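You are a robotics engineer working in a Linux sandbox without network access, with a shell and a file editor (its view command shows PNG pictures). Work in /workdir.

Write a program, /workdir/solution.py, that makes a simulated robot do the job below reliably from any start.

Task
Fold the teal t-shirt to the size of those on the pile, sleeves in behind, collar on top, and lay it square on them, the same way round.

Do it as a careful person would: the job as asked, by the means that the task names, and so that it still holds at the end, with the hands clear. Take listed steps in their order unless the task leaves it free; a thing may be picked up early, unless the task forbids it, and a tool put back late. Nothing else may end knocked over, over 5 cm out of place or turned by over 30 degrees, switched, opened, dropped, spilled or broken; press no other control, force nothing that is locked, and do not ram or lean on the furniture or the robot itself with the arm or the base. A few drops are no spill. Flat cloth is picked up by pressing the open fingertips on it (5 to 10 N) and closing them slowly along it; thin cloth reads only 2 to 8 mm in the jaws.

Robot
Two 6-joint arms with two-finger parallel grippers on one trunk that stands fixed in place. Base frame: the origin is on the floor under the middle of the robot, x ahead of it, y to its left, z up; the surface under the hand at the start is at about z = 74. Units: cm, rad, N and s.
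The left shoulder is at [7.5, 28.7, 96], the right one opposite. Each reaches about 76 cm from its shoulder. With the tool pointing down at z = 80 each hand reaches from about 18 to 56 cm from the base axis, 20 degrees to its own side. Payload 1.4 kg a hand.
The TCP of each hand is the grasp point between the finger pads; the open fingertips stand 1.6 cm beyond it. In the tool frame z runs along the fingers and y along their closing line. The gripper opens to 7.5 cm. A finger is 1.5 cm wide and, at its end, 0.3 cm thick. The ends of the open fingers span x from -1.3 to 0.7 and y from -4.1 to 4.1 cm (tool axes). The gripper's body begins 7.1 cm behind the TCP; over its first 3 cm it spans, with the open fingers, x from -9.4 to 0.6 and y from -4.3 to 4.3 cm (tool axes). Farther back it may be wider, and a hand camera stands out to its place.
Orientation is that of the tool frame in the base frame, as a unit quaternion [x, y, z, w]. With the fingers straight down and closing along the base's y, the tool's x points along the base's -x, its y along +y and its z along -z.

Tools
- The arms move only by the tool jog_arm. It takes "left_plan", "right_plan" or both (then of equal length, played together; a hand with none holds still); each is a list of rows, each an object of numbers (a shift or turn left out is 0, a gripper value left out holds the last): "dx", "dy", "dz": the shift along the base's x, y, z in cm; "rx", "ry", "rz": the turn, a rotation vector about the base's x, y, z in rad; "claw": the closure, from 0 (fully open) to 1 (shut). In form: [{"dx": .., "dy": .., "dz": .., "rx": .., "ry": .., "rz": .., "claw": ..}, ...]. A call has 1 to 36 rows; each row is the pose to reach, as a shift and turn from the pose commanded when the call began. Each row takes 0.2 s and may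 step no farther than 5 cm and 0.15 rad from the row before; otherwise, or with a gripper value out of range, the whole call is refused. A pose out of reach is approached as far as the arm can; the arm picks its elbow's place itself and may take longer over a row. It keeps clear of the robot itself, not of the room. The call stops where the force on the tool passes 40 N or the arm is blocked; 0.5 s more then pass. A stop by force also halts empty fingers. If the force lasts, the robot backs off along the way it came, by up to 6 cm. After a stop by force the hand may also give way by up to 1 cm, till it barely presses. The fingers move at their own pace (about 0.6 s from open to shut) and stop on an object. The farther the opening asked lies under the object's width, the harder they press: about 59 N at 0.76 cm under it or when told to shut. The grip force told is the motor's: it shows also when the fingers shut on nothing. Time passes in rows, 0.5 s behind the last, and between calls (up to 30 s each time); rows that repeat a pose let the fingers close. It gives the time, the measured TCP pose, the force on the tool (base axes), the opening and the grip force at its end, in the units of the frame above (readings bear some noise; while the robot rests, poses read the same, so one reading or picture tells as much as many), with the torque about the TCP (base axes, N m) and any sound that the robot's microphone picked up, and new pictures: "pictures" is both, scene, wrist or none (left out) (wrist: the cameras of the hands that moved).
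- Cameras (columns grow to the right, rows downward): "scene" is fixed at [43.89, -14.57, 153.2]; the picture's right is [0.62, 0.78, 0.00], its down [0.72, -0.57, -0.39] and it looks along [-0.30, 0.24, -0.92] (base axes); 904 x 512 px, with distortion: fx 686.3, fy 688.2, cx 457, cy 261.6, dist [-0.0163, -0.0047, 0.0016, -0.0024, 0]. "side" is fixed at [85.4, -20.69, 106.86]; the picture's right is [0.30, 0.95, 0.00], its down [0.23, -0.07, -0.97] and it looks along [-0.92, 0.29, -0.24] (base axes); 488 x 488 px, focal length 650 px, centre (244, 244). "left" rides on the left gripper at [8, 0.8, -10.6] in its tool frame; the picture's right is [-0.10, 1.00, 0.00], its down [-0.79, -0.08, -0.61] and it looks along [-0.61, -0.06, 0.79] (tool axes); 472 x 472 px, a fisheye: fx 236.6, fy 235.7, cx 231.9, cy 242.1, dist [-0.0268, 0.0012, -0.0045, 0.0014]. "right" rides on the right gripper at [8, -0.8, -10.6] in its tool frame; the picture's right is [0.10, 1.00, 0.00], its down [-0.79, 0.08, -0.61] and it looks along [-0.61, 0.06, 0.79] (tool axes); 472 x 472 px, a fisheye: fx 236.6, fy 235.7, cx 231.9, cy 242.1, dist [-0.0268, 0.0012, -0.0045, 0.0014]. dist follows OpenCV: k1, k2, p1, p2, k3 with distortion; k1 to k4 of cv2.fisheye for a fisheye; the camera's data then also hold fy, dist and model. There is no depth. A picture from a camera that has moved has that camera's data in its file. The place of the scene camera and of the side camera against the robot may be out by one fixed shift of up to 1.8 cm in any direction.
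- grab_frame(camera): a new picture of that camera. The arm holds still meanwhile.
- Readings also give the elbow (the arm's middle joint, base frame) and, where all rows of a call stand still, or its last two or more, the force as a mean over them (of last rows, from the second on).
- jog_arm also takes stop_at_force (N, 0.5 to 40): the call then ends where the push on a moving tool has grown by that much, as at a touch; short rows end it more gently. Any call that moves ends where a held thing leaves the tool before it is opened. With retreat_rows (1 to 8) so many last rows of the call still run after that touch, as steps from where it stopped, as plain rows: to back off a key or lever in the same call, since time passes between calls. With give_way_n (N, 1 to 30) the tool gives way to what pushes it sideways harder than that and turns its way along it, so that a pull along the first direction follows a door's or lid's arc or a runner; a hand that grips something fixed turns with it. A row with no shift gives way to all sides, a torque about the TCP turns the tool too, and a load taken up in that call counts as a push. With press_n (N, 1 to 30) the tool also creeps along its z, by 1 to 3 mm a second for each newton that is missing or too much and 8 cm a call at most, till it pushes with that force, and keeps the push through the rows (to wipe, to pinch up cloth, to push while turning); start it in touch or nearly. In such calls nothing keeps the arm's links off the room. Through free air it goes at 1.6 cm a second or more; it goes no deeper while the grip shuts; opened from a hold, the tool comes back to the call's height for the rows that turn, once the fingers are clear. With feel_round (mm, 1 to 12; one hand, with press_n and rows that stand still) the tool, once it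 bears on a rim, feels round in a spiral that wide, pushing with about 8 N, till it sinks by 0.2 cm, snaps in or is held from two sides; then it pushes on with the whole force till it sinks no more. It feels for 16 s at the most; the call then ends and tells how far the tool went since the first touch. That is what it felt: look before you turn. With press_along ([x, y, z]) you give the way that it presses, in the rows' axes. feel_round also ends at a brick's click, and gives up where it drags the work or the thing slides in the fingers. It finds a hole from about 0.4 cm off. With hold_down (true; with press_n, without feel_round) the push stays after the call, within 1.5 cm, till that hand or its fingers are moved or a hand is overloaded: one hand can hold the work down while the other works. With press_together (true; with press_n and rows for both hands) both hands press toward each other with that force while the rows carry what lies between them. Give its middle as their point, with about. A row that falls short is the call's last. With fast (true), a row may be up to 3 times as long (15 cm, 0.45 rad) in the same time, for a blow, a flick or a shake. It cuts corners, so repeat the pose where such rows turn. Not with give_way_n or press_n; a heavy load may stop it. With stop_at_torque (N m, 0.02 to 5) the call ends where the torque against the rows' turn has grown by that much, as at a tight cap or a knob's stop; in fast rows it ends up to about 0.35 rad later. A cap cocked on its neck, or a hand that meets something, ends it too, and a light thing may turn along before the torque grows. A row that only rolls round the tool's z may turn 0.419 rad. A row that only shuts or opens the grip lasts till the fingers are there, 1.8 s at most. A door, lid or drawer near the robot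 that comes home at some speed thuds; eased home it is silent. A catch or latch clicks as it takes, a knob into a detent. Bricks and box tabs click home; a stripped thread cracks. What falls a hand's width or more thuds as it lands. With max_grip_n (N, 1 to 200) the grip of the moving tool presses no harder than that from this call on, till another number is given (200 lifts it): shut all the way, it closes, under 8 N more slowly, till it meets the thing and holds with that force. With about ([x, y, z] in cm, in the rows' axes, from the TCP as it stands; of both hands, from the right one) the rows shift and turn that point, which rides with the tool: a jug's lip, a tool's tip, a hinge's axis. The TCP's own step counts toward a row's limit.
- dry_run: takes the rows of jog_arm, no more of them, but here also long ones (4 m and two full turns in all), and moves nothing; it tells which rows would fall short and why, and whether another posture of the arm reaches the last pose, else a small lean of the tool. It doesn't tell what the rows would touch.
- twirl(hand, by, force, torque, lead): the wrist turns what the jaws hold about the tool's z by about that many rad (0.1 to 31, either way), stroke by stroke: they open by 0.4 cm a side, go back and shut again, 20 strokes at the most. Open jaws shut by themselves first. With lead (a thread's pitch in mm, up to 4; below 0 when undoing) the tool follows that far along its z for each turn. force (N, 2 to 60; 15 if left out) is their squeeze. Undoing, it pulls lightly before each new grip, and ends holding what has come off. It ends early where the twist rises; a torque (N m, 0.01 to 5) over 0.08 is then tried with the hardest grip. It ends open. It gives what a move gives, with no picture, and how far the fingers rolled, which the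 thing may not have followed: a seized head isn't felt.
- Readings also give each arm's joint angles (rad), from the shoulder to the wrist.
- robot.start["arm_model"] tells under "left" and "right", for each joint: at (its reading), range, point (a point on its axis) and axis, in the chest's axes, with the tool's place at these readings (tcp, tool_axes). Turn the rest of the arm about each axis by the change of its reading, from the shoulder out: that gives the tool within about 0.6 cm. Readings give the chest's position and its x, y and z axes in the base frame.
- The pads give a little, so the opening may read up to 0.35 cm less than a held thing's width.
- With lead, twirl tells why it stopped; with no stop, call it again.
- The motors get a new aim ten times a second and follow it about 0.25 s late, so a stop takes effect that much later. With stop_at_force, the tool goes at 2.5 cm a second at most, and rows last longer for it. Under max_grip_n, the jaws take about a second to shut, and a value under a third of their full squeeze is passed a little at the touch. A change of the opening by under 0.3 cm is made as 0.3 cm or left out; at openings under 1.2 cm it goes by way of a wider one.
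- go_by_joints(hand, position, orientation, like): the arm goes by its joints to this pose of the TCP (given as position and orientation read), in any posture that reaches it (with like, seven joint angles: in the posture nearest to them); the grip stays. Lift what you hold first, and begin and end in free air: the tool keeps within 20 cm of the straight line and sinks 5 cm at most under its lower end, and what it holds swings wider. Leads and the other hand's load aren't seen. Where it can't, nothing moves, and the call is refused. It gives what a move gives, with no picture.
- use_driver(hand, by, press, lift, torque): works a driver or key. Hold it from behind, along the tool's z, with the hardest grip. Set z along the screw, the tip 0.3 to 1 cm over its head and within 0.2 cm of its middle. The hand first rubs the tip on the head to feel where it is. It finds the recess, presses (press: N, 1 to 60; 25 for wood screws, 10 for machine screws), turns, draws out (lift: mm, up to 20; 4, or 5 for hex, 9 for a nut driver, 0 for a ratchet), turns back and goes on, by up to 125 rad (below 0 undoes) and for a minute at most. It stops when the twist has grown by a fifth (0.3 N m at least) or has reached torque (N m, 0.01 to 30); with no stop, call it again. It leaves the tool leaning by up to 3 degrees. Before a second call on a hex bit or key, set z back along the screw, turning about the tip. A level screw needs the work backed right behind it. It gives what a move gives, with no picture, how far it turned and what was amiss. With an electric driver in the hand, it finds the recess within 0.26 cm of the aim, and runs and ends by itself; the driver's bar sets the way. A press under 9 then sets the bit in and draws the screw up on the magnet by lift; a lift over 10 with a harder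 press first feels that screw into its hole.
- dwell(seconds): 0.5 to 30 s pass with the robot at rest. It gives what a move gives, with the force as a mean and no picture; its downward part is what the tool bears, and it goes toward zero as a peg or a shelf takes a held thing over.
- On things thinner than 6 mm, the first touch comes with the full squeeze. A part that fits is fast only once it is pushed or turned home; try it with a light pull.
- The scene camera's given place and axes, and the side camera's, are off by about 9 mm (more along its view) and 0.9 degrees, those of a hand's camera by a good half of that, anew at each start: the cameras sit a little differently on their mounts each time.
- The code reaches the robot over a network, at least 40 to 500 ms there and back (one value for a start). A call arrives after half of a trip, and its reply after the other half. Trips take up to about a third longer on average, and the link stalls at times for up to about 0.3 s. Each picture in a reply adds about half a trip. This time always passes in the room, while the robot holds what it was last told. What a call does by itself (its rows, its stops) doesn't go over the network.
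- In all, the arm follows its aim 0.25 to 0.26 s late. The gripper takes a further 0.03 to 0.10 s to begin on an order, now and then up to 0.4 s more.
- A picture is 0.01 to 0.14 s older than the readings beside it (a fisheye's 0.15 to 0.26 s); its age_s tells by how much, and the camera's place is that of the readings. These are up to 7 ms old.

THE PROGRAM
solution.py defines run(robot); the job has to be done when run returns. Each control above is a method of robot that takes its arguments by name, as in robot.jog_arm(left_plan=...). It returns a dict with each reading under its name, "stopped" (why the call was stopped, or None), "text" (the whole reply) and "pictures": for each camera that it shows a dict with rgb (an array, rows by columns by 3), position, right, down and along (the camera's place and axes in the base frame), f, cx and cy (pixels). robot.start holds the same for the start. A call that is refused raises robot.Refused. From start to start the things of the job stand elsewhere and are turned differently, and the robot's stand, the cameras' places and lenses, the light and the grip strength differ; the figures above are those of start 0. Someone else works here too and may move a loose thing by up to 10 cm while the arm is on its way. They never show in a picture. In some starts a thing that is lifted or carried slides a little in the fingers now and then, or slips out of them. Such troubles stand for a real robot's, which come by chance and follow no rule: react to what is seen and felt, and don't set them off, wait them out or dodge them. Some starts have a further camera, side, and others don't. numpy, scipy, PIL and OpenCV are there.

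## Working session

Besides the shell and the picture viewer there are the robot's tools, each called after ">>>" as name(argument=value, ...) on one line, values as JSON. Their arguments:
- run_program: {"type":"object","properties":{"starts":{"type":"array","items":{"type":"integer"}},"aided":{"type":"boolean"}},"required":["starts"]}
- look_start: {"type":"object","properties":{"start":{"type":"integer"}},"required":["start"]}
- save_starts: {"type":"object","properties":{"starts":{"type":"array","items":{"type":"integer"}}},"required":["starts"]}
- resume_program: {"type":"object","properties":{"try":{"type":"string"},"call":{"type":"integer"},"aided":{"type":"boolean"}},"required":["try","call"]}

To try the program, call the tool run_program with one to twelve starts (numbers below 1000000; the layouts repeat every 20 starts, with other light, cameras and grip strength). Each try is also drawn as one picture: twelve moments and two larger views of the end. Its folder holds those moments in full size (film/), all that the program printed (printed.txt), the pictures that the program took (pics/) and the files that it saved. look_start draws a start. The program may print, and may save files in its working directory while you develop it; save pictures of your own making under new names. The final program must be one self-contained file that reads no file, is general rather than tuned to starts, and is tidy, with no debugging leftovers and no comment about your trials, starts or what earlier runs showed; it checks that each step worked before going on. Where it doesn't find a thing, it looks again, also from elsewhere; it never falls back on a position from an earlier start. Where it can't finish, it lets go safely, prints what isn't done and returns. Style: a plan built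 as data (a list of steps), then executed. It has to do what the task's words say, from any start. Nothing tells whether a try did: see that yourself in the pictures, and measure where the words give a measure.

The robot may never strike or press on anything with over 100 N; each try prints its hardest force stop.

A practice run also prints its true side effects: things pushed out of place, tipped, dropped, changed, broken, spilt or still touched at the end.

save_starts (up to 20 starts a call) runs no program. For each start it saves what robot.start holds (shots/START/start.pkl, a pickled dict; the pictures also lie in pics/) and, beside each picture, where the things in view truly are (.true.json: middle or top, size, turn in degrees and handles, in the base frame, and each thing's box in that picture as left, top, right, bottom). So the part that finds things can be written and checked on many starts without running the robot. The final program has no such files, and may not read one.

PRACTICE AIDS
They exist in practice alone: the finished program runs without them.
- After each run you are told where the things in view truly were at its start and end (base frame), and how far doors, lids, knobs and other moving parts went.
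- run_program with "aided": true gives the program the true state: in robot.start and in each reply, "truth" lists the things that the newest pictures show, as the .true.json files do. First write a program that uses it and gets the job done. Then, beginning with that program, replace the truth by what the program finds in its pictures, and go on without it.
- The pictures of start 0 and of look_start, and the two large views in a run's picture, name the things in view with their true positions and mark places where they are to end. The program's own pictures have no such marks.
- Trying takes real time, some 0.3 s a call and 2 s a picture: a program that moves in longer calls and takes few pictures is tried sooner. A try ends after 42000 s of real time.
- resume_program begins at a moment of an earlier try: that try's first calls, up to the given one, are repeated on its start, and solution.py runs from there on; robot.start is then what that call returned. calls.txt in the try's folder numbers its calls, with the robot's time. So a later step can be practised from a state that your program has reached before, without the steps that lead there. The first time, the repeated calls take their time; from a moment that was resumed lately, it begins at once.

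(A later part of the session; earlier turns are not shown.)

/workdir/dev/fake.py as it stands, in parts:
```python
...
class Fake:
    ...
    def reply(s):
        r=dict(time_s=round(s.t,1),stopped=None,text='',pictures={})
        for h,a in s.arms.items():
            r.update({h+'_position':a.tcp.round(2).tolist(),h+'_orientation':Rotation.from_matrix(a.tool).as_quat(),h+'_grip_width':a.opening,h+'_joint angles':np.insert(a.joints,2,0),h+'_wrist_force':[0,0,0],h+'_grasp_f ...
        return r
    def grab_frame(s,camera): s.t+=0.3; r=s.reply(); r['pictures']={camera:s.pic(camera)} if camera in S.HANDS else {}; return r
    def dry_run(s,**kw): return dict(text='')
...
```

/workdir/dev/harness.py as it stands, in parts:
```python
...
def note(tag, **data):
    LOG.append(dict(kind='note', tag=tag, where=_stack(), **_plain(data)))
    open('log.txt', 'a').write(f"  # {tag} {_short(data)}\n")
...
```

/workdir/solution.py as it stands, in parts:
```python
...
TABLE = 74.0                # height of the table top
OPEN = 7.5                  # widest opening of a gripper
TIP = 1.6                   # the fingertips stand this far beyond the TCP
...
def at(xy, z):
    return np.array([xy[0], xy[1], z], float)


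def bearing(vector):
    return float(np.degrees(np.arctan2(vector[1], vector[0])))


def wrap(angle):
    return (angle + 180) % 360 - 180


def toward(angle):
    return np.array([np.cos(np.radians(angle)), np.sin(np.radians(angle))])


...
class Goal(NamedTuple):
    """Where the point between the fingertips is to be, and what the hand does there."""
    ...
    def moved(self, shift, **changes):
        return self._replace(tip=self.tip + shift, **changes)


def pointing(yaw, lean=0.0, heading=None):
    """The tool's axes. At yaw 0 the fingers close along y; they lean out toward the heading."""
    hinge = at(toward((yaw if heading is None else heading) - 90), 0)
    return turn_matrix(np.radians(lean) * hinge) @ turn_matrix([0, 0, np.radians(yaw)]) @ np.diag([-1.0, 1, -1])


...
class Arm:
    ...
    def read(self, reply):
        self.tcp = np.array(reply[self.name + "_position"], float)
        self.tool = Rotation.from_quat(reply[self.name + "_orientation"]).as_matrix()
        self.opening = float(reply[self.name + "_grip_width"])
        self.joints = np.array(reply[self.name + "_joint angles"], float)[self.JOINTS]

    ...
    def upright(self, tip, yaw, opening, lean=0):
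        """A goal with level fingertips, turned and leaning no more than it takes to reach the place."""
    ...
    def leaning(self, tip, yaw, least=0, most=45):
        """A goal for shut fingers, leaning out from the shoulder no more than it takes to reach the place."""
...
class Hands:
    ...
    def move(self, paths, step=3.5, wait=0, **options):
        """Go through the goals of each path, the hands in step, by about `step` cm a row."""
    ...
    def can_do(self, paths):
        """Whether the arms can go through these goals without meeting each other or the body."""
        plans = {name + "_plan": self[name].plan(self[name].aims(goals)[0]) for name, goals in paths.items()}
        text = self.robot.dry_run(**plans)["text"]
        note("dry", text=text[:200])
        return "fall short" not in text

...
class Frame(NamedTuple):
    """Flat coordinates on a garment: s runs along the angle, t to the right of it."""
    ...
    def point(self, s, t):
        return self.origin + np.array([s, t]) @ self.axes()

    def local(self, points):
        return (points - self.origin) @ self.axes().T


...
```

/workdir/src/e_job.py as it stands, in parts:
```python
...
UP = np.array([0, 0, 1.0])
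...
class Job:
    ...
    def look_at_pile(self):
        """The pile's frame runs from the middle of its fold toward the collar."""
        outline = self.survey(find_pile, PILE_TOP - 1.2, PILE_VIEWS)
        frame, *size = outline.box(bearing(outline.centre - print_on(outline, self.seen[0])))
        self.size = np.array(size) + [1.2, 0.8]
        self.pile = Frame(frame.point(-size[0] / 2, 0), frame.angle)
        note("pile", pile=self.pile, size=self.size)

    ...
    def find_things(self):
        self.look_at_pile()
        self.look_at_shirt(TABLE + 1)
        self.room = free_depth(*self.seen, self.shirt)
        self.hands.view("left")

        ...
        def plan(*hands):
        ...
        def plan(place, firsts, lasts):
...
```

View /workdir/view/m.jpg

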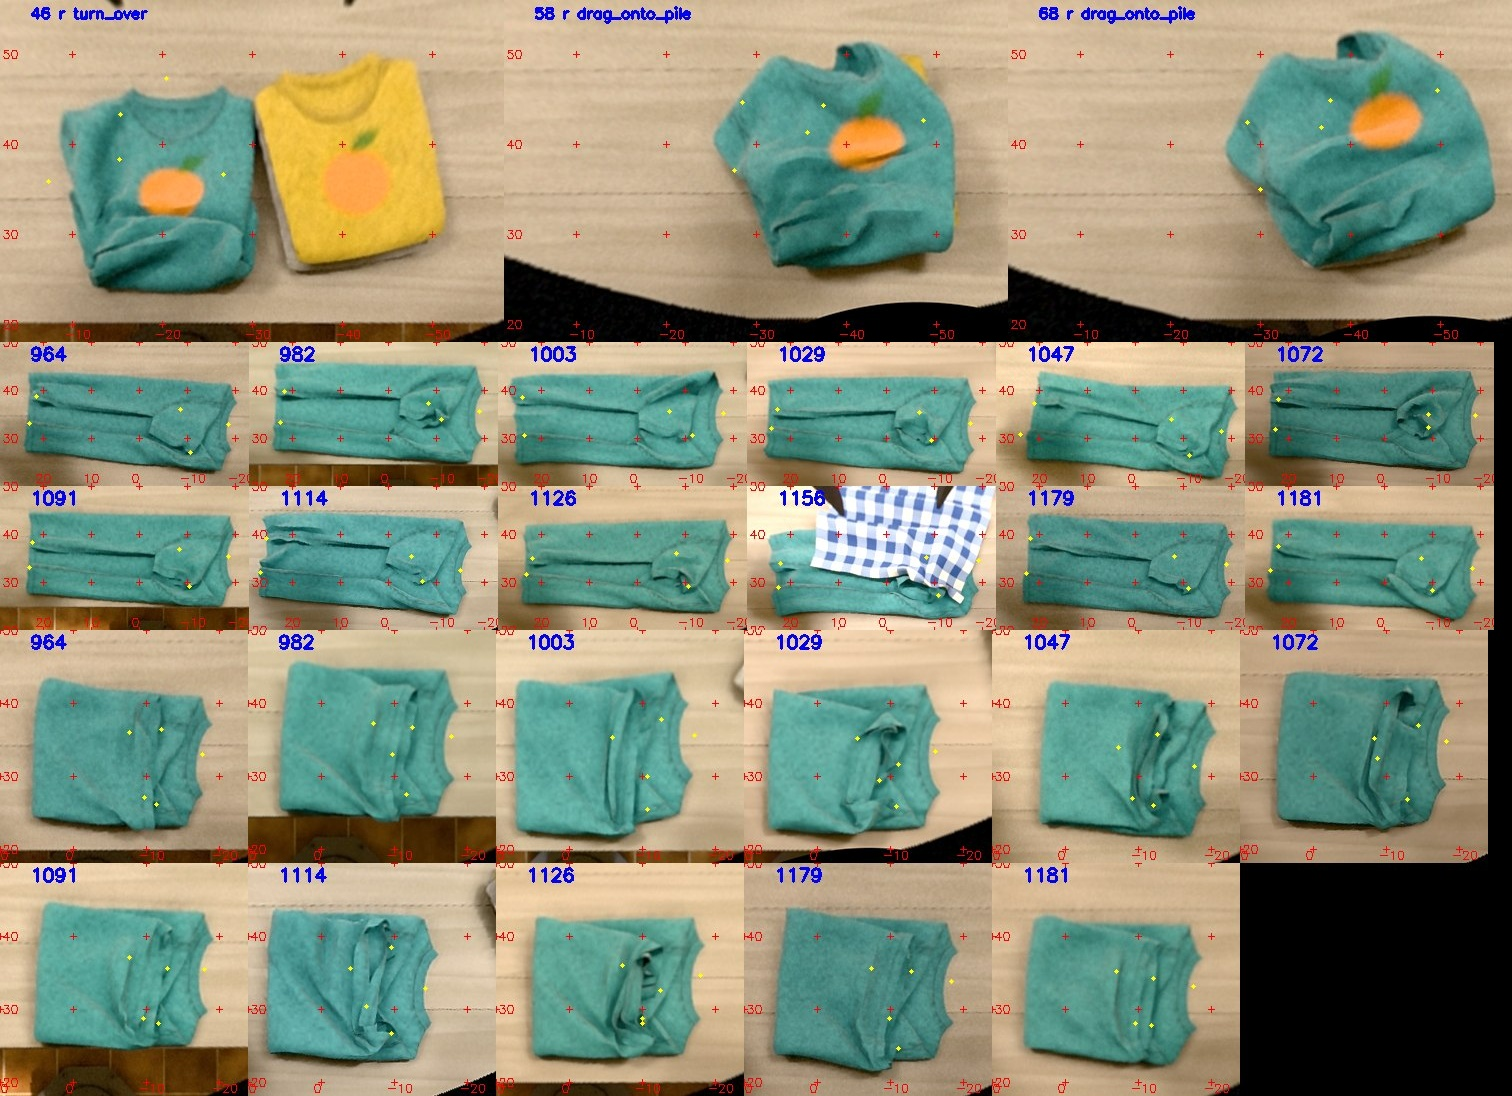

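```bash
cd /workdir; mkdir -p old; cp src/e_job.py old/e_job_012.py; cp dev/variants.py old/variants_012.py; cat > dev/e7.py <<'E'

import os,pickle
def centre(job): return Frame(job.pile.point(job.size[0]/2,0),job.pile.angle)
def glide(start,end,part):
    turn=end.angle-start.angle; chord=end.origin-start.origin
    return Frame(start.origin+part*np.linalg.norm(chord)*toward(bearing(chord)+(part-1)*turn/2),start.angle+part*turn)
def shove(job,end,mode,lean):
    H=job.hands; arm=H['right']; start=centre(job); a,b=job.size/2; turn=end.angle-start.angle
    ws,wt=Frame(start.origin,start.angle+turn/2).local(end.origin); side=-np.sign(wt)
    if mode=='corner':
        spot=np.array([a-2.65+0.5,b-2.65+0.5]); out=-45
        def goal(f,gap,z): return arm.upright(at(f.point(*spot)+gap*toward(f.angle+out),TABLE+z),f.angle+out,OPEN)
    else:
        s=np.clip(side*b*ws/wt+side*100*np.radians(turn)/abs(wt),-6.2,6.2); out=-90*side
        def goal(f,gap,z):
            tip=at(f.point(s,side*(b+0.7+gap)),TABLE+z)
            if mode=='cam': return Goal(tip,pointing(f.angle+out,-lean),OPEN)
            if mode=='body': return Goal(tip,pointing(f.angle+out+180,lean),OPEN)
            return arm.leaning(tip,f.angle+out)._replace(opening=OPEN)
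    way=[goal(start,3.5,10),goal(start,3.5,1.0)]; push=[goal(glide(start,end,p),0,1.0) for p in np.linspace(0,1,5)]
    back=[goal(end,2.5,1.2),goal(end,3,11)]
    H.can_do({'right':way+push+back})
    H.move({'right':way},step=4); H.robot.grab_frame(camera='scene')
    H.move({'right':push},step=1.6); H.robot.grab_frame(camera='scene'); H.robot.grab_frame(camera='right'); H.move({'right':back})
def look(job,near,tag,want):
    global PILE_VIEWS
    PILE_VIEWS=[Goal(at(np.clip(near-[5,0],[28,-46],[40,-10]),100),pointing(0,14),OPEN)]+PILE_VIEWS[-4:]
    job.look_at_pile(); T=job.hands.robot.truth
    note('RES',tag2=tag,want=want,seen=centre(job),true=[(t['centre'][:2],wrap(t['yaw']+90)) for n in('yellow t','white t') for t in T if n in t['name']])
def handy(job,beta,most):
    start=centre(job); best=None
    for far in range(4,30,2):
        for b in range(-10,beta+1,5):
            for turn in range(0,min(most,int(2.6*far))+1,5):
                f=Frame(start.origin+far*toward(start.angle+turn/2+90+b),start.angle+turn)
                c=np.array([f.point(s*11.45,t*9.45) for s in(-1,1) for t in(-1,1)])
                cost=far+0.25*turn+0.1*abs(b)+6*(max(0,np.linalg.norm(c[2]-[6,30])-65)+max(0,max(23.5,job.room[0]+1)-c[:,0].min())+max(0,c[:,1].max()+14)+max(0,c[:,0].max()-job.room[1]+2))
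                if best is None or cost<best[0]: best=cost,f,(far,b,turn)
    note('handy',best=best); return best[1]
def rows(H,h,goals): return H[h].plan([(g.tip-TIP*g.tool[:,2],g.tool,g.opening) for g in goals])
def first_bad(t):
    n=[int(x) for x in re.findall(r'fall short: row (\d+)',t)]
    return min(n) if n else 99
def _run(robot):
    k=int(os.getcwd().split('start')[-1])//20%12; job=Job(robot); H=job.hands
    job.find_things(); out=[]
    try:
        home=centre(job); look(job,home.origin,'first',home); home=centre(job)
        end=handy(job,(45,35,45,25)[k%4],(35,35,20)[k%3])
        shove(job,end,('corner','free')[k%4==3],0); look(job,end.origin,'out',end)
        shove(job,home,*(('cam',25),('cam',10),('body',35))[k%3]); look(job,home.origin,'back',home)
    except Trouble as e: print(e); H.move({'right':[H['right'].goal.moved(10*UP)]})
    H.move({'left':[Goal(np.array([28,8,88.]),pointing(-55,15),4.5)],'right':[Goal(np.array([47,-12,88.]),pointing(10,15),4.5)]},step=4.5)
    Ls=[(y,l,y) for y in(-15,-30,-45,-60,-75,-90,-120,30) for l in(0,15,30)]
    Rs=[(y,l,y) for y in(-20,0,20,45,70) for l in(0,15)]+[(0,15,90),(20,15,90)]
    for a in Ls[k::12]:
        g=[Goal(np.array([x,-6,74.]),pointing(*a),4.5) for x in range(32,19,-1)]
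        t=robot.dry_run(left_plan=rows(H,'left',[g[0].moved(6*UP)]+g))['text']; out.append(('x',a,34-first_bad(t),t[:120]))
        for b in Rs:
            for y in(-4,-10):
                gl=Goal(np.array([29,y,74.]),pointing(*a),4.5); gr=[Goal(np.array([29+d,y,74.]),pointing(*b),4.5) for d in range(18,8,-1)]
                t=robot.dry_run(left_plan=rows(H,'left',[gl.moved([0,8,6])]+[gl]*10),right_plan=rows(H,'right',[gr[0].moved([0,-8,6])]+gr))['text']
                out.append(('d',a,b,y,t))
    pickle.dump(out,open('dry.pkl','wb'))
E
cat src/[a-e]_*.py dev/variants.py dev/harness.py dev/e7.py > solution.py; sed -i 's/        return dict(text=..)/        return dict(text="")/' dev/fake.py; python - <<'E'
s=open('/workdir/dev/fake.py').read()
s=s.replace("r=dict(time_s=round(s.t,1),","r=dict(truth=[],time_s=round(s.t,1),")
open('/workdir/dev/fake.py','w').write(s)
E
python dev/fake.py 0 3500 | grep -v "miss\|jog_arm\|grab_" | cut -c1-200;  python dev/fake.py 60 1500 | grep -v "miss\|jog_arm\|grab_" | cut -c1-200|tail -3
```

```text
=7.5 g=0 | r n=9 p=[31.06, -32.18, 101.55] F=[0, 0, 0] w=7.5 g=0
  # pile {'pile': [[26.3, -39.83], 10.39], 'size': [21.6, 18.01]}
  # RES {'tag2': 'out', 'want': [[36.45, -32.18], 10.34], 'seen': [[36.93, -37.88], 10.39], 'true': []}
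17 dry_run shove/can_do t=None real=1 stop=None
  # dry {'text': ''}
  # pile {'pile': [[26.36, -40.06], 10.13], 'size': [21.7, 18.01]}
  # RES {'tag2': 'back', 'want': [[37.01, -38.15], 10.34], 'seen': [[37.04, -38.15], 10.13], 'true': []}
27 dry_run  t=None real=1 stop=None
28 dry_run  t=None real=1 stop=None
29 dry_run  t=None real=1 stop=None
30 dry_run  t=None real=1 stop=None
31 dry_run  t=None real=1 stop=None
32 dry_run  t=None real=1 stop=None
33 dry_run  t=None real=1 stop=None
34 dry_run  t=None real=1 stop=None
35 dry_run  t=None real=1 stop=None
36 dry_run  t=None real=1 stop=None
37 dry_run  t=None real=1 stop=None
38 dry_run  t=None real=1 stop=None
39 dry_run  t=None real=1 stop=None
40 dry_run  t=None real=1 stop=None
41 dry_run  t=None real=1 stop=None
42 dry_run  t=None real=1 stop=None
43 dry_run  t=None real=1 stop=None
44 dry_run  t=None real=1 stop=None
45 dry_run  t=None real=1 stop=None
46 dry_run  t=None real=1 stop=None
47 dry_run  t=None real=1 stop=None
48 dry_run  t=None real=1 stop=None
49 dry_run  t=None real=1 stop=None
50 dry_run  t=None real=1 stop=None
51 dry_run  t=None real=1 stop=None
52 dry_run  t=None real=1 stop=None
53 dry_run  t=None real=1 stop=None
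54 dry_run  t=None real=1 stop=None
55 dry_run  t=None real=1 stop=None
56 dry_run  t=None real=1 stop=None
57 dry_run  t=None real=1 stop=None
58 dry_run  t=None real=1 stop=None
59 dry_run  t=None real=1 stop=None
60 dry_run  t=None real=1 stop=None
61 dry_run  t=None real=1 stop=None
62 dry_run  t=None real=1 stop=None
63 dry_run  t=None real=1 stop=None
64 dry_run  t=None real=1 stop=None
65 dry_run  t=None real=1 stop=None
66 dry_run  t=None real=1 stop=None
67 dry_run  t=None real=1 stop=None
68 dry_run  t=None real=1 stop=None
69 dry_run  t=None real=1 stop=None
70 dry_run  t=None real=1 stop=None
71 dry_run  t=None real=1 stop=None
72 dry_run  t=None real=1 stop=None
73 dry_run  t=None real=1 stop=None
74 dry_run  t=None real=1 stop=None
75 dry_run  t=None real=1 stop=None
76 dry_run  t=None real=1 stop=None

75 dry_run  t=None real=1 stop=None
76 dry_run  t=None real=1 stop=None
```

```bash
cd /workdir && ls && wc -l src/*.py dev/*.py && cat dev/e7.py && cat dev/variants.py
```

```text
__pycache__
dev
old
pics
runs
shots
solution.py
src
start0
view
    55 src/a_head.py
   142 src/b_view.py
   227 src/c_arm.py
   146 src/d_shape.py
   329 src/e_job.py
    15 dev/e1.py
    18 dev/e2.py
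    88 dev/e3.py
    37 dev/e4.py
    19 dev/e5.py
    22 dev/e6.py
    64 dev/e7.py
    59 dev/fake.py
    18 dev/final.py
    18 dev/fit1.py
    26 dev/fit2.py
    35 dev/geo.py
    63 dev/harness.py
    43 dev/kin.py
    93 dev/lib.py
    22 dev/load.py
    13 dev/looks.py
    57 dev/manh.py
    13 dev/maps.py
    20 dev/mont.py
     6 dev/notes.py
    10 dev/o1.py
     8 dev/o2.py
    13 dev/ov.py
    19 dev/r1.py
    14 dev/seq.py
    15 dev/spy.py
    11 dev/t1.py
    14 dev/t10.py
    27 dev/t2.py
    31 dev/t3.py
    19 dev/t4.py
    29 dev/t5.py
    23 dev/t6.py
    17 dev/t7.py
    22 dev/t8.py
    47 dev/t9.py
     9 dev/tile.py
    16 dev/u1.py
    17 dev/u2.py
     9 dev/u3.py
    15 dev/u4.py
    17 dev/u5.py
    17 dev/u6.py
    32 dev/variants.py
    15 dev/w1.py
     9 dev/w2.py
     8 dev/w3.py
    10 dev/w4.py
     7 dev/w5.py
     8 dev/x1.py
     5 dev/x2.py
     9 dev/x3.py
     9 dev/x4.py
    25 dev/x5.py
    10 dev/x6.py
  2214 total

import os,pickle
def centre(job): return Frame(job.pile.point(job.size[0]/2,0),job.pile.angle)
def glide(start,end,part):
    turn=end.angle-start.angle; chord=end.origin-start.origin
    return Frame(start.origin+part*np.linalg.norm(chord)*toward(bearing(chord)+(part-1)*turn/2),start.angle+part*turn)
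def shove(job,end,mode,lean):
    H=job.hands; arm=H['right']; start=centre(job); a,b=job.size/2; turn=end.angle-start.angle
    ws,wt=Frame(start.origin,start.angle+turn/2).local(end.origin); side=-np.sign(wt)
    if mode=='corner':
        spot=np.array([a-2.65+0.5,b-2.65+0.5]); out=-45
        def goal(f,gap,z): return arm.upright(at(f.point(*spot)+gap*toward(f.angle+out),TABLE+z),f.angle+out,OPEN)
    else:
        s=np.clip(side*b*ws/wt+side*100*np.radians(turn)/abs(wt),-6.2,6.2); out=-90*side
        def goal(f,gap,z):
            tip=at(f.point(s,side*(b+0.7+gap)),TABLE+z)
            if mode=='cam': return Goal(tip,pointing(f.angle+out,-lean),OPEN)
            if mode=='body': return Goal(tip,pointing(f.angle+out+180,lean),OPEN)
            return arm.leaning(tip,f.angle+out)._replace(opening=OPEN)
    way=[goal(start,3.5,10),goal(start,3.5,1.0)]; push=[goal(glide(start,end,p),0,1.0) for p in np.linspace(0,1,5)]
    back=[goal(end,2.5,1.2),goal(end,3,11)]
    H.can_do({'right':way+push+back})
    H.move({'right':way},step=4); H.robot.grab_frame(camera='scene')
    H.move({'right':push},step=1.6); H.robot.grab_frame(camera='scene'); H.robot.grab_frame(camera='right'); H.move({'right':back})
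def look(job,near,tag,want):
    global PILE_VIEWS
    PILE_VIEWS=[Goal(at(np.clip(near-[5,0],[28,-46],[40,-10]),100),pointing(0,14),OPEN)]+PILE_VIEWS[-4:]
    job.look_at_pile(); T=job.hands.robot.truth
    note('RES',tag2=tag,want=want,seen=centre(job),true=[(t['centre'][:2],wrap(t['yaw']+90)) for n in('yellow t','white t') for t in T if n in t['name']])
def handy(job,beta,most):
    start=centre(job); best=None
    for far in range(4,30,2):
        for b in range(-10,beta+1,5):
            for turn in range(0,min(most,int(2.6*far))+1,5):
                f=Frame(start.origin+far*toward(start.angle+turn/2+90+b),start.angle+turn)
                c=np.array([f.point(s*11.45,t*9.45) for s in(-1,1) for t in(-1,1)])
                cost=far+0.25*turn+0.1*abs(b)+6*(max(0,np.linalg.norm(c[2]-[6,30])-65)+max(0,max(23.5,job.room[0]+1)-c[:,0].min())+max(0,c[:,1].max()+14)+max(0,c[:,0].max()-job.room[1]+2))
                if best is None or cost<best[0]: best=cost,f,(far,b,turn)
    note('handy',best=best); return best[1]
def rows(H,h,goals): return H[h].plan([(g.tip-TIP*g.tool[:,2],g.tool,g.opening) for g in goals])
def first_bad(t):
    n=[int(x) for x in re.findall(r'fall short: row (\d+)',t)]
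    return min(n) if n else 99
def _run(robot):
    k=int(os.getcwd().split('start')[-1])//20%12; job=Job(robot); H=job.hands
    job.find_things(); out=[]
    try:
        home=centre(job); look(job,home.origin,'first',home); home=centre(job)
        end=handy(job,(45,35,45,25)[k%4],(35,35,20)[k%3])
        shove(job,end,('corner','free')[k%4==3],0); look(job,end.origin,'out',end)
        shove(job,home,*(('cam',25),('cam',10),('body',35))[k%3]); look(job,home.origin,'back',home)
    except Trouble as e: print(e); H.move({'right':[H['right'].goal.moved(10*UP)]})
    H.move({'left':[Goal(np.array([28,8,88.]),pointing(-55,15),4.5)],'right':[Goal(np.array([47,-12,88.]),pointing(10,15),4.5)]},step=4.5)
    Ls=[(y,l,y) for y in(-15,-30,-45,-60,-75,-90,-120,30) for l in(0,15,30)]
    Rs=[(y,l,y) for y in(-20,0,20,45,70) for l in(0,15)]+[(0,15,90),(20,15,90)]
    for a in Ls[k::12]:
        g=[Goal(np.array([x,-6,74.]),pointing(*a),4.5) for x in range(32,19,-1)]
        t=robot.dry_run(left_plan=rows(H,'left',[g[0].moved(6*UP)]+g))['text']; out.append(('x',a,34-first_bad(t),t[:120]))
        for b in Rs:
            for y in(-4,-10):
                gl=Goal(np.array([29,y,74.]),pointing(*a),4.5); gr=[Goal(np.array([29+d,y,74.]),pointing(*b),4.5) for d in range(18,8,-1)]
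                t=robot.dry_run(left_plan=rows(H,'left',[gl.moved([0,8,6])]+[gl]*10),right_plan=rows(H,'right',[gr[0].moved([0,-8,6])]+gr))['text']
                out.append(('d',a,b,y,t))
    pickle.dump(out,open('dry.pkl','wb'))
L1 = ((-25, 0, -25), (0, 32, -80), 1.0, 2.0)
L3 = ((-90, 30, -109), (-90, 36, -105), 0.8, 1.0)
L4 = ((-45, 12, -45), (-15, 32, -80), 1.5, 1.8)
R1 = ((58, 28, 55), (0, 30, 95), 1.3, 1.0)
R5 = ((70, 30, 62), (0, 30, 95), 1.3, 1.0)
R6 = ((80, 33, 68), (-15, 30, 95), 1.3, 1.0)
R3 = ((82, 33, 68), (82, 38, 70), 0.8, 1.0)
Y1 = ((-45, -45), (-75, -55))
Y2 = ((-180, -70), (-90, -60))
Y3 = ((-225, -45), (-110, -55))
Y4 = ((-62, -55), (-90, -65))
Y5 = ((-45, -45), (-45, -45))
Y6 = ((-180, -45), (-90, -45))
BESIDE = (22, 24, 27)
OVER = (6, 9, 12, 14, 22, 24, 27)
V = dict(arch=1.5, open=3.5, brush=3.5, y=-17.5, hem=(-2.2, 5.8, 3.7), sh=(2, 1, 0.7), out=28, back=2,
         cuff=(1.0, -1.0), grab=1.5, loss=1.3, farlean=25, edges=(9.8, 9.6), fopen=4.5, fhem=(2.0, 0.6), fz=2.2,
         hopen=4.5, lands=8, hz=3.5, hshift=-0.5, rise=0.7,
         asides=BESIDE, yaws=(Y1, Y5, Y6), deep=2.0, inward=2.0, wide=5.0, beyond=1, stop=2.0, tz=2.5, tbrush=1, tstep=3.5,
         ddeep=1.0, dwide=5.5, short=2.0, lift=3.5, low=2.0, dbrush=1, film=('turn_over', 'drag'))
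VARIANTS = [dict(),
            dict(asides=OVER),
            dict(yaws=(Y2, Y6, Y1), deep=1.0, inward=1.5, lift=5),
            dict(asides=OVER, yaws=(Y3, Y6, Y1), deep=1.2, inward=1.2, ddeep=0.3, dwide=4.5, short=1.5),
            dict(yaws=(Y4, Y1, Y6), deep=1.0, inward=2.5, ddeep=2.0, dwide=7.0, short=2.5),
            dict(asides=OVER, yaws=(Y4, Y1, Y6), deep=0.5, inward=3.0, wide=4.5, tstep=4.8),
            dict(yaws=(Y5, Y1, Y6), deep=1.5, inward=1.5, wide=4.0, lift=2, ddeep=0.3, dwide=4.5, short=1.5),
            dict(asides=OVER, yaws=(Y2, Y6, Y1), deep=1.5, inward=1.0, tstep=4.8, ddeep=2.0, dwide=7.0, short=2.5),
            dict(yaws=(Y3, Y6, Y1), deep=1.2, inward=1.2, tstep=4.8, lift=5, low=3),
            dict(asides=OVER, deep=3.0, inward=3.0, wide=7.0, stop=3.5),
            dict(deep=1.0, inward=3.5, wide=6.0, tstep=4.8, lift=6.5, beyond=3),
            dict(asides=OVER, yaws=(Y5, Y1, Y6), beyond=3, low=1.2)]
```

```bash
cd /workdir && cat src/a_head.py src/b_view.py src/c_arm.py
```

```text
"""Fold the teal t-shirt and lay it on the pile.

Lengths are in cm in the robot's base frame, angles in degrees unless noted.
"""
import re
from typing import NamedTuple

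import cv2
import numpy as np
from scipy.optimize import least_squares
from scipy.spatial import cKDTree
from scipy.spatial.transform import Rotation

HANDS = ("left", "right")
TABLE = 74.0                # height of the table top
OPEN = 7.5                  # widest opening of a gripper
TIP = 1.6                   # the fingertips stand this far beyond the TCP


class Trouble(Exception):
    """A step did not work."""


class OutOfReach(Trouble):
    """An arm cannot get there."""


def unit(vector):
    return np.asarray(vector, float) / np.linalg.norm(vector)


def at(xy, z):
    return np.array([xy[0], xy[1], z], float)


def bearing(vector):
    return float(np.degrees(np.arctan2(vector[1], vector[0])))


def wrap(angle):
    return (angle + 180) % 360 - 180


def toward(angle):
    return np.array([np.cos(np.radians(angle)), np.sin(np.radians(angle))])


def turn_matrix(vector):
    return cv2.Rodrigues(np.asarray(vector, float))[0]


def turn_vector(matrix):
    return Rotation.from_matrix(matrix).as_rotvec()


# ------------------------------------------------------------------ cameras

MAP_ORIGIN = np.array([8.0, -66.0])     # the table as a picture from above:
MAP_SIZE = (300, 460)                   # columns run along x, rows along y
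MAP_SCALE = 4.0                         # pixels per cm
MAP_XY = MAP_ORIGIN + np.stack(np.meshgrid(*map(np.arange, MAP_SIZE)), -1) / MAP_SCALE


def tealness(rgb):
    """Over 1 on the teal shirt."""
    red, green, blue = np.moveaxis(rgb.astype(np.float32), -1, 0)
    return np.where(blue < 1.35 * green + 5, (green - red) / (green + red + 30) / 0.085, 0)


def yellowness(rgb):
    """Over 1 on the top shirt of the pile, but not on its print."""
    red, green, blue = np.moveaxis(rgb.astype(np.float32), -1, 0)
    return np.where((red > 0.9 * green) & (green > 0.64 * red), (green - blue) / (green + blue + 40) / 0.22, 0)


class View:
    """A picture of a hand's fisheye camera, with the tool's pose as it was read."""

    def __init__(self, picture, tcp, tool, opening):
        self.rgb = np.asarray(picture["rgb"])
        self.focal = np.array([picture["f"], picture.get("fy", picture["f"])])
        self.centre = np.array([picture["cx"], picture["cy"]])
        self.dist = np.asarray(picture["dist"], float)
        self.axes = np.array([picture[name] for name in ("right", "down", "along")], float)
        self.place = np.array(picture["position"], float)
        self.tcp, self.tool, self.opening = tcp, tool, opening
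        self.edges, self.lengths = self.room_edges()

    def stretch(self, angle):
        return 1 + sum(k * angle ** (2 * i + 2) for i, k in enumerate(self.dist[:4]))

    def pixels(self, points):
        local = (points - self.place) @ self.axes.T
        radius = np.hypot(local[..., 0], local[..., 1]) + 1e-9
        angle = np.minimum(np.arctan2(radius, local[..., 2]), 1.4)
        return self.centre + self.focal * local[..., :2] * (angle * self.stretch(angle) / radius)[..., None]

    def rays(self, pixels):
        flat = (pixels - self.centre) / self.focal
        radius = np.linalg.norm(flat, axis=-1, keepdims=True) + 1e-9
        angle = radius
        for _ in range(5):
            angle = radius / self.stretch(angle)
        return np.concatenate([flat / radius * np.sin(angle), np.cos(angle)], -1) @ self.axes

    def clear(self, rays, margin=0.35):
        """Which rays lie in the picture's circle and pass by the hand's own gripper."""
        local, eye = rays @ self.tool, (self.place - self.tcp) @ self.tool
        reach = eye[0] / np.maximum(-local[..., 0], 1e-3)
        side, depth = np.abs(eye[1] + reach * local[..., 1]), eye[2] + reach * local[..., 2]
        shut = (OPEN - self.opening) / 2
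        outer = np.interp(depth, [-9.0, -8.8, -6.5, -4.8, -0.5, 2.3], [1.8, 4.2, 6.6, 6.6, 4.9, 4.2])
        inner = np.interp(depth, [-5.9, -5.7, 0.0, 2.3], [-9.0, 2.5, 3.4, 3.9])
        hidden = ((depth < 2.3 + margin) & (side > inner - shut - margin)
                  & (side < outer - shut * (depth > -6.5) + margin))
        return ~hidden & (rays @ self.axes[2] > np.cos(1.06))

    def fingertip(self, guess):
        """The pixel of the dark finger's point near a guessed pixel."""
        column, row = np.round(guess).astype(int)
        patch = cv2.GaussianBlur(self.rgb[row - 26:row + 40, column - 26:column + 27, 1], (0, 0), 0.6)
        patch = cv2.resize(patch, None, fx=3, fy=3, interpolation=cv2.INTER_CUBIC).astype(float)
        dark, light = np.percentile(patch[-30:], 15), np.percentile(patch[:90], 30)
        count, labels = cv2.connectedComponents((patch <= dark + 0.4 * abs(light - dark)).astype(np.uint8))
        rows, columns = np.nonzero(labels == 1 + np.bincount(labels[-1], minlength=count)[1:].argmax())
        point = [columns[rows < rows.min() + 6].mean(), rows.min()]
        return np.array([column - 26, row - 26]) + (np.array(point) - 1) / 3

    def mount(self):
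        """The camera's place in the tool frame, from where it sees the open fingertips; or None."""
        half = self.opening / 2 + 0.15
        tips = self.tcp + np.array([[0.65, -half, TIP], [0.65, half, TIP]]) @ self.tool.T
        rays = self.rays(np.array([self.fingertip(guess) for guess in self.pixels(tips)]))
        across = [np.eye(3) - np.outer(ray, ray) for ray in rays]
        place = np.linalg.solve(across[0] + across[1], across[0] @ tips[0] + across[1] @ tips[1])
        if np.linalg.norm(across[0] @ (tips[0] - place)) > 0.09 or np.linalg.norm(place - self.place) > 2.2:
            return None
        return (place - self.tcp) @ self.tool

    def room_edges(self):
        """Rays to both ends of the straight edges that belong to neither gripper nor shirts."""
        grey = cv2.GaussianBlur(cv2.cvtColor(self.rgb, cv2.COLOR_RGB2GRAY).astype(np.float32), (0, 0), 0.9)
        found = cv2.createLineSegmentDetector(cv2.LSD_REFINE_STD, 1.0).detect(np.uint8(np.sqrt(grey * 255)))[0]
        ends = np.zeros((0, 2, 2)) if found is None else found.reshape(-1, 2, 2).astype(float)
        length = np.linalg.norm(ends[:, 0] - ends[:, 1], axis=1)
        middle = ends.mean(1)
        cloth = cv2.dilate(np.uint8(tealness(cv2.blur(self.rgb, (5, 5))) > 2), np.ones((15, 15)))
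        column, row = np.clip(middle.astype(int), 0, np.array(grey.shape[::-1]) - 1).T
        keep = (length > 9) & self.clear(self.rays(middle), 1.2) & (cloth[row, column] == 0)
        return self.rays(ends[keep]), length[keep]

    def tilt(self, guess, spread):
        """The turn (a rotation vector) that makes the room's edges run along the base's axes.

        It is sought within about `spread` degrees of the guess. Also gives how well it is known.
        """
        normals = np.cross(self.edges[:, 0], self.edges[:, 1])
        normals /= np.linalg.norm(normals, axis=1, keepdims=True)
        middles = self.edges.sum(1) / np.linalg.norm(self.edges.sum(1), axis=1, keepdims=True)
        lever = np.sqrt(np.maximum(1 - middles ** 2, 0.05))
        noise = (np.radians(0.25) + 0.25 / self.lengths)[:, None]
        prior = np.radians(spread) ** -2

        steps = np.radians(spread) * np.linspace(-2.1, 2.1, 13)
        trials = np.stack(np.meshgrid(steps, steps, steps), -1).reshape(-1, 3)
        miss = np.abs(normals @ Rotation.from_rotvec(guess + trials).as_matrix().transpose(0, 2, 1)) / lever
        votes = np.exp(-(miss.min(2) / (noise[:, 0] + np.radians(0.8))) ** 2) @ self.lengths
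        turn = guess + trials[np.argmax((votes + 1) * (1 - 0.02 * prior * (trials ** 2).sum(1)))]

        for slack in np.radians([1.0, 0.7, 0.5, 0.3, 0.15, 0, 0, 0]):
            turned = normals @ turn_matrix(turn).T
            miss = turned / lever
            weight = (noise + slack) ** -2 / (1 + (miss / (1.5 * (noise + slack))) ** 2) ** 2
            weight *= np.abs(miss) == np.abs(miss).min(1, keepdims=True)
            hessian, slope = prior * np.eye(3), prior * (turn - guess)
            for axis in range(3):
                rate = np.cross(turned, np.eye(3)[axis]) / lever[:, [axis]]
                hessian += (rate * weight[:, [axis]]).T @ rate
                slope += rate.T @ (weight[:, axis] * miss[:, axis])
            turn = turn - np.linalg.solve(hessian, slope)
        return turn, np.sqrt(np.diag(np.linalg.inv(hessian)))

    def put_right(self, turn, mount):
        """Turn the tool's pose as read, and set the camera on its true mount."""
        self.tool, self.axes = turn_matrix(turn) @ self.tool, self.axes @ turn_matrix(turn).T
        self.place = self.tcp + self.tool @ mount

    def from_above(self, height):
        """The map's colours as if all lay at this height, and which of its pixels are in sight."""
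        points = np.dstack([MAP_XY, np.full(MAP_XY.shape[:2], height)])
        pixels = self.pixels(points).astype(np.float32)
        rays = (points - self.place) / np.linalg.norm(points - self.place, axis=-1, keepdims=True)
        inside = (pixels > 1).all(-1) & (pixels < np.array(self.rgb.shape[1::-1]) - 2).all(-1)
        colours = cv2.remap(self.rgb, pixels[..., 0], pixels[..., 1], cv2.INTER_LINEAR)
        return colours, inside & self.clear(rays)


# ------------------------------------------------------------------ arms

class Goal(NamedTuple):
    """Where the point between the fingertips is to be, and what the hand does there."""
    tip: np.ndarray
    tool: np.ndarray
    opening: float
    push: float = 0.0       # N, downward

    def moved(self, shift, **changes):
        return self._replace(tip=self.tip + shift, **changes)


def pointing(yaw, lean=0.0, heading=None):
    """The tool's axes. At yaw 0 the fingers close along y; they lean out toward the heading."""
    hinge = at(toward((yaw if heading is None else heading) - 90), 0)
    return turn_matrix(np.radians(lean) * hinge) @ turn_matrix([0, 0, np.radians(yaw)]) @ np.diag([-1.0, 1, -1])


def between(first, second, part):
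    turn = turn_matrix(part * turn_vector(second.tool @ first.tool.T))
    return Goal(first.tip + part * (second.tip - first.tip), turn @ first.tool,
                second.opening, first.push + part * (second.push - first.push))


class Arm:
    """One arm: its kinematics, its joints' friction and what its camera tells of its readings' errors."""

    JOINTS = [0, 1, 3, 4, 5, 6]
    LAG_UP = np.array([0.005, 0.021, 0.014, 0.027, 0.019, 0.02])     # rad that a joint trails its aim
    LAG_DOWN = np.array([0.005, 0.030, 0.021, 0.027, 0.019, 0.02])
    STIFFNESS = np.array([8000, 8000, 8000, 1000, 1000, 1000])       # N cm / rad
    BENT = 1.05                                                      # rad; a straighter elbow is not accurate
    OFF_JOINTS = [0, 3, 4, 5]                                        # whose readings may be off
    ERROR_SPREAD = np.radians([0.4, 3.0, 1.5, 2.5, 0.5, 0.5])        # of these, and of the camera's tilt

    def __init__(self, name, start):
        self.name = name
        model = {key: np.array(value, float) for key, value in start["arm_model"][name].items()}
        chest, axes = np.array(start["chest position"], float), np.array(start["chest axes"], float)
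        self.zero, self.limits = model["at"][self.JOINTS], model["range"][self.JOINTS] + [0.012, -0.012]
        self.limits[2, 0] = 0.36                                     # never a straight elbow
        self.points = chest + model["point"][self.JOINTS] @ axes
        self.axes = np.array([unit(axis) for axis in model["axis"][self.JOINTS] @ axes])
        self.home = chest + model["tcp"] @ axes, Rotation.from_matrix((model["tool_axes"] @ axes).T).as_matrix()
        self.mounts, self.tilts, self.errors = [], [], np.zeros(6)
        self.ahead = self.solve(Goal(at(self.points[0] + [30, 0, 0], TABLE + 10), pointing(0), 0), self.zero)[0]
        self.read(start)
        self.rest()

    def read(self, reply):
        self.tcp = np.array(reply[self.name + "_position"], float)
        self.tool = Rotation.from_quat(reply[self.name + "_orientation"]).as_matrix()
        self.opening = float(reply[self.name + "_grip_width"])
        self.joints = np.array(reply[self.name + "_joint angles"], float)[self.JOINTS]

    def rest(self):
        """Take it that the arm aims at where it stands."""
        self.aim, self.lag = (self.tcp, self.tool), np.zeros(6)
        self.goal = Goal(*self.truly(self.joints)[:2], 0.0 if self.opening < 1 else self.opening)

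    def forward(self, joints):
        """The TCP, the tool's axes, and how both go with each joint."""
        turn, shift, points, axes = np.eye(3), np.zeros(3), [], []
        for point, axis, angle in zip(self.points, self.axes, joints - self.zero):
            points.append(turn @ point + shift)
            axes.append(turn @ axis)
            turn = turn @ turn_matrix(axis * angle)
            shift = points[-1] - turn @ point
        tcp = turn @ self.home[0] + shift
        return tcp, turn @ self.home[1], np.cross(axes, tcp - points).T, np.array(axes).T

    def truly(self, joints):
        """As forward, but for the fingertips and with the error of the tool's turn put right."""
        tcp, tool, moves, turns = self.forward(joints)
        tool = turn_matrix(turns[:, self.OFF_JOINTS] @ self.errors[:4]) @ tool
        return tcp + TIP * tool[:, 2], tool, moves, turns

    def solve(self, goal, joints):
        """The joint readings at which the hand is truly at the goal, and by how many cm and degrees it misses."""
        low, high = self.limits[:, 0] + self.LAG_DOWN, self.limits[:, 1] - self.LAG_UP
        for _ in range(40):
            tip, tool, moves, turns = self.truly(joints)
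            miss = np.r_[goal.tip - tip, 5 * turn_vector(goal.tool @ tool.T)]
            rates = np.vstack([moves, 5 * turns])
            step = np.linalg.solve(rates.T @ rates + 0.3 * np.eye(6), rates.T @ miss)
            rates[:, ((joints <= low) & (step < 0)) | ((joints >= high) & (step > 0))] = 0
            step = np.linalg.solve(rates.T @ rates + 0.3 * np.eye(6), rates.T @ miss)
            joints = np.clip(joints + step * min(1, 0.3 / (np.abs(step).max() + 1e-9)), low, high)
            if np.abs(step).max() < 3e-4:
                break
        return joints, np.linalg.norm(miss[:3]), np.degrees(np.linalg.norm(miss[3:]) / 5)

    def upright(self, tip, yaw, opening, lean=0):
        """A goal with level fingertips, turned and leaning no more than it takes to reach the place."""
        out = bearing(tip - self.points[0])
        way = np.sign((out - yaw + 180) % 360 - 180)
        for more, turn in sorted(((more, turn) for more in range(0, 41 - lean, 4) for turn in range(0, 41, 10)),
                                 key=lambda pair: pair[0] + 0.8 * pair[1]):
            goal = Goal(tip, pointing(yaw + way * turn, lean + more), opening)
            joints, miss, twist = self.solve(goal, self.ahead)
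            if miss < 0.2 and twist < 1.5 and joints[2] > self.BENT:
                return goal
        raise OutOfReach(f"the {self.name} hand cannot reach {np.round(tip)}")

    def leaning(self, tip, yaw, least=0, most=45):
        """A goal for shut fingers, leaning out from the shoulder no more than it takes to reach the place."""
        out, joints = bearing(tip - self.points[0]), self.ahead
        for lean in range(least, most + 1, 5):
            goal = Goal(tip, pointing(yaw, lean, out), 0.0)
            joints, miss, twist = self.solve(goal, joints)
            if miss < 0.2 and twist < 1.5 and joints[2] > self.BENT - lean / 150:
                return goal
        raise OutOfReach(f"the {self.name} hand cannot reach {np.round(tip)}")

    def aims(self, goals):
        """The poses to command, so that the soft, sticking joints bring the hand through these goals.

        Also gives by how much the joints trail their aim at the end.
        """
        joints, moved, lag, result = self.joints, self.joints, self.lag, []
        for goal in goals:
            joints = self.solve(goal, joints)[0]
            going = np.abs(joints - moved) > 0.003
            lag = np.where(going, np.where(joints > moved, self.LAG_UP, -self.LAG_DOWN), lag)
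            moved = np.where(going, joints, moved)
            press = -goal.push * self.forward(joints)[2][2] / self.STIFFNESS
            result.append((*self.forward(np.clip(joints + lag + press, *self.limits.T))[:2], goal.opening))
        return result, lag

    def plan(self, aims):
        """Aims as the rows of a call."""
        return [dict(zip(("dx", "dy", "dz", "rx", "ry", "rz", "claw"), map(float, (
            *(tcp - self.aim[0]), *turn_vector(tool @ self.aim[1].T), np.clip(1 - opening / OPEN, 0, 1)))))
            for tcp, tool, opening in aims]

    def view(self, picture):
        """The picture with its true pose; it also improves what is known of the arm's errors."""
        view = View(picture, self.tcp, self.tool, self.opening)
        mount = view.mount() if self.opening > 3 else None
        if mount is not None:
            self.mounts.append(mount)
        _, tool, _, turns = self.forward(self.joints)
        rates = np.c_[turns[:, self.OFF_JOINTS], tool[:, :2]]
        self.tilts.append((rates, *view.tilt(np.zeros(3), 3.5)))
        design, seen, doubt = (np.concatenate(part) for part in zip(*self.tilts))
        doubt = np.radians(0.3) + 2 * doubt
        for tolerance in (99, 3, 1.5, 1.5):
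            weight = doubt ** -2 / (1 + ((design @ self.errors - seen) / (tolerance * doubt)) ** 2)
            self.errors = np.linalg.solve((design.T * weight) @ design + np.diag(self.ERROR_SPREAD ** -2),
                                          (design.T * weight) @ seen)
        mount = np.median(self.mounts, 0) if self.mounts else (view.place - view.tcp) @ view.tool
        view.put_right(view.tilt(rates @ self.errors, 0.3)[0], mount)
        return view


class Hands:
    """Moves both arms along paths of goals."""

    def __init__(self, robot):
        self.robot = robot
        self.arms = {name: Arm(name, robot.start) for name in HANDS}

    def __getitem__(self, name):
        return self.arms[name]

    def move(self, paths, step=3.5, wait=0, **options):
        """Go through the goals of each path, the hands in step, by about `step` cm a row."""
        fine = {name: [] for name in paths}
        last = {name: self[name].goal for name in paths}
        for goals in zip(*paths.values()):
            count = max(max(np.linalg.norm(goal.tip - last[name].tip) / step,
                            np.linalg.norm(turn_vector(goal.tool @ last[name].tool.T)) / 0.115, 1)
                        for name, goal in zip(paths, goals))
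            count = int(np.ceil(count - 0.05))
            for name, goal in zip(paths, goals):
                fine[name] += [between(last[name], goal, (i + 1) / count) for i in range(count)]
                last[name] = goal
        rows = self.rows({name: goals + goals[-1:] * wait for name, goals in fine.items()})
        for first in range(0, len(rows), 36):
            self.jog(rows[first:first + 36], options)
        for name in paths:
            self[name].goal = last[name]

    def rows(self, paths):
        """Rows of (TCP, tool, opening) for each hand, with no step longer than the robot takes."""
        last, rows, aims = {name: self[name].aim for name in paths}, [], {}
        for name, goals in paths.items():
            aims[name], self[name].lag = self[name].aims(goals)
        for row in zip(*aims.values()):
            steps = {name: (tcp - last[name][0], turn_vector(tool @ last[name][1].T), opening)
                     for name, (tcp, tool, opening) in zip(paths, row)}
            count = 1 + int(max(max(np.linalg.norm(shift) / 4.95, np.linalg.norm(turn) / 0.147)
                                for shift, turn, _ in steps.values()))
            for part in np.arange(1, count + 1) / count:
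                rows.append({name: (last[name][0] + part * shift, turn_matrix(part * turn) @ last[name][1], opening)
                             for name, (shift, turn, opening) in steps.items()})
            last = dict(zip(paths, row))
        return rows

    def jog(self, rows, options):
        plans = {name + "_plan": self[name].plan([row[name] for row in rows]) for name in rows[0]}
        reply = self.robot.jog_arm(**plans, **options)
        for arm in self.arms.values():
            arm.read(reply)
        short = re.findall(r"approached as far as the arm can: row ([^(]*)\(.*?short by ([\d.]+) cm", reply["text"])
        lost = reply["stopped"] or any(str(len(rows)) in re.findall(r"\d+", numbers) for numbers, _ in short)
        if short:
            note("short", text=[line for line in reply["text"].splitlines() if "approached" in line])
        for name in rows[0]:
            self[name].aim = rows[-1][name][:2]
            if lost:
                self[name].rest()
        if reply["stopped"] or any(float(gap) > 2.5 for _, gap in short):
            raise Trouble(f"a move was cut short ({reply['stopped'] or 'out of reach'})")

    def can_do(self, paths):
        """Whether the arms can go through these goals without meeting each other or the body."""
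        plans = {name + "_plan": self[name].plan(self[name].aims(goals)[0]) for name, goals in paths.items()}
        text = self.robot.dry_run(**plans)["text"]
        note("dry", text=text[:200])
        return "fall short" not in text

    def view(self, name):
        return self[name].view(self.robot.grab_frame(camera=name)["pictures"][name])
```

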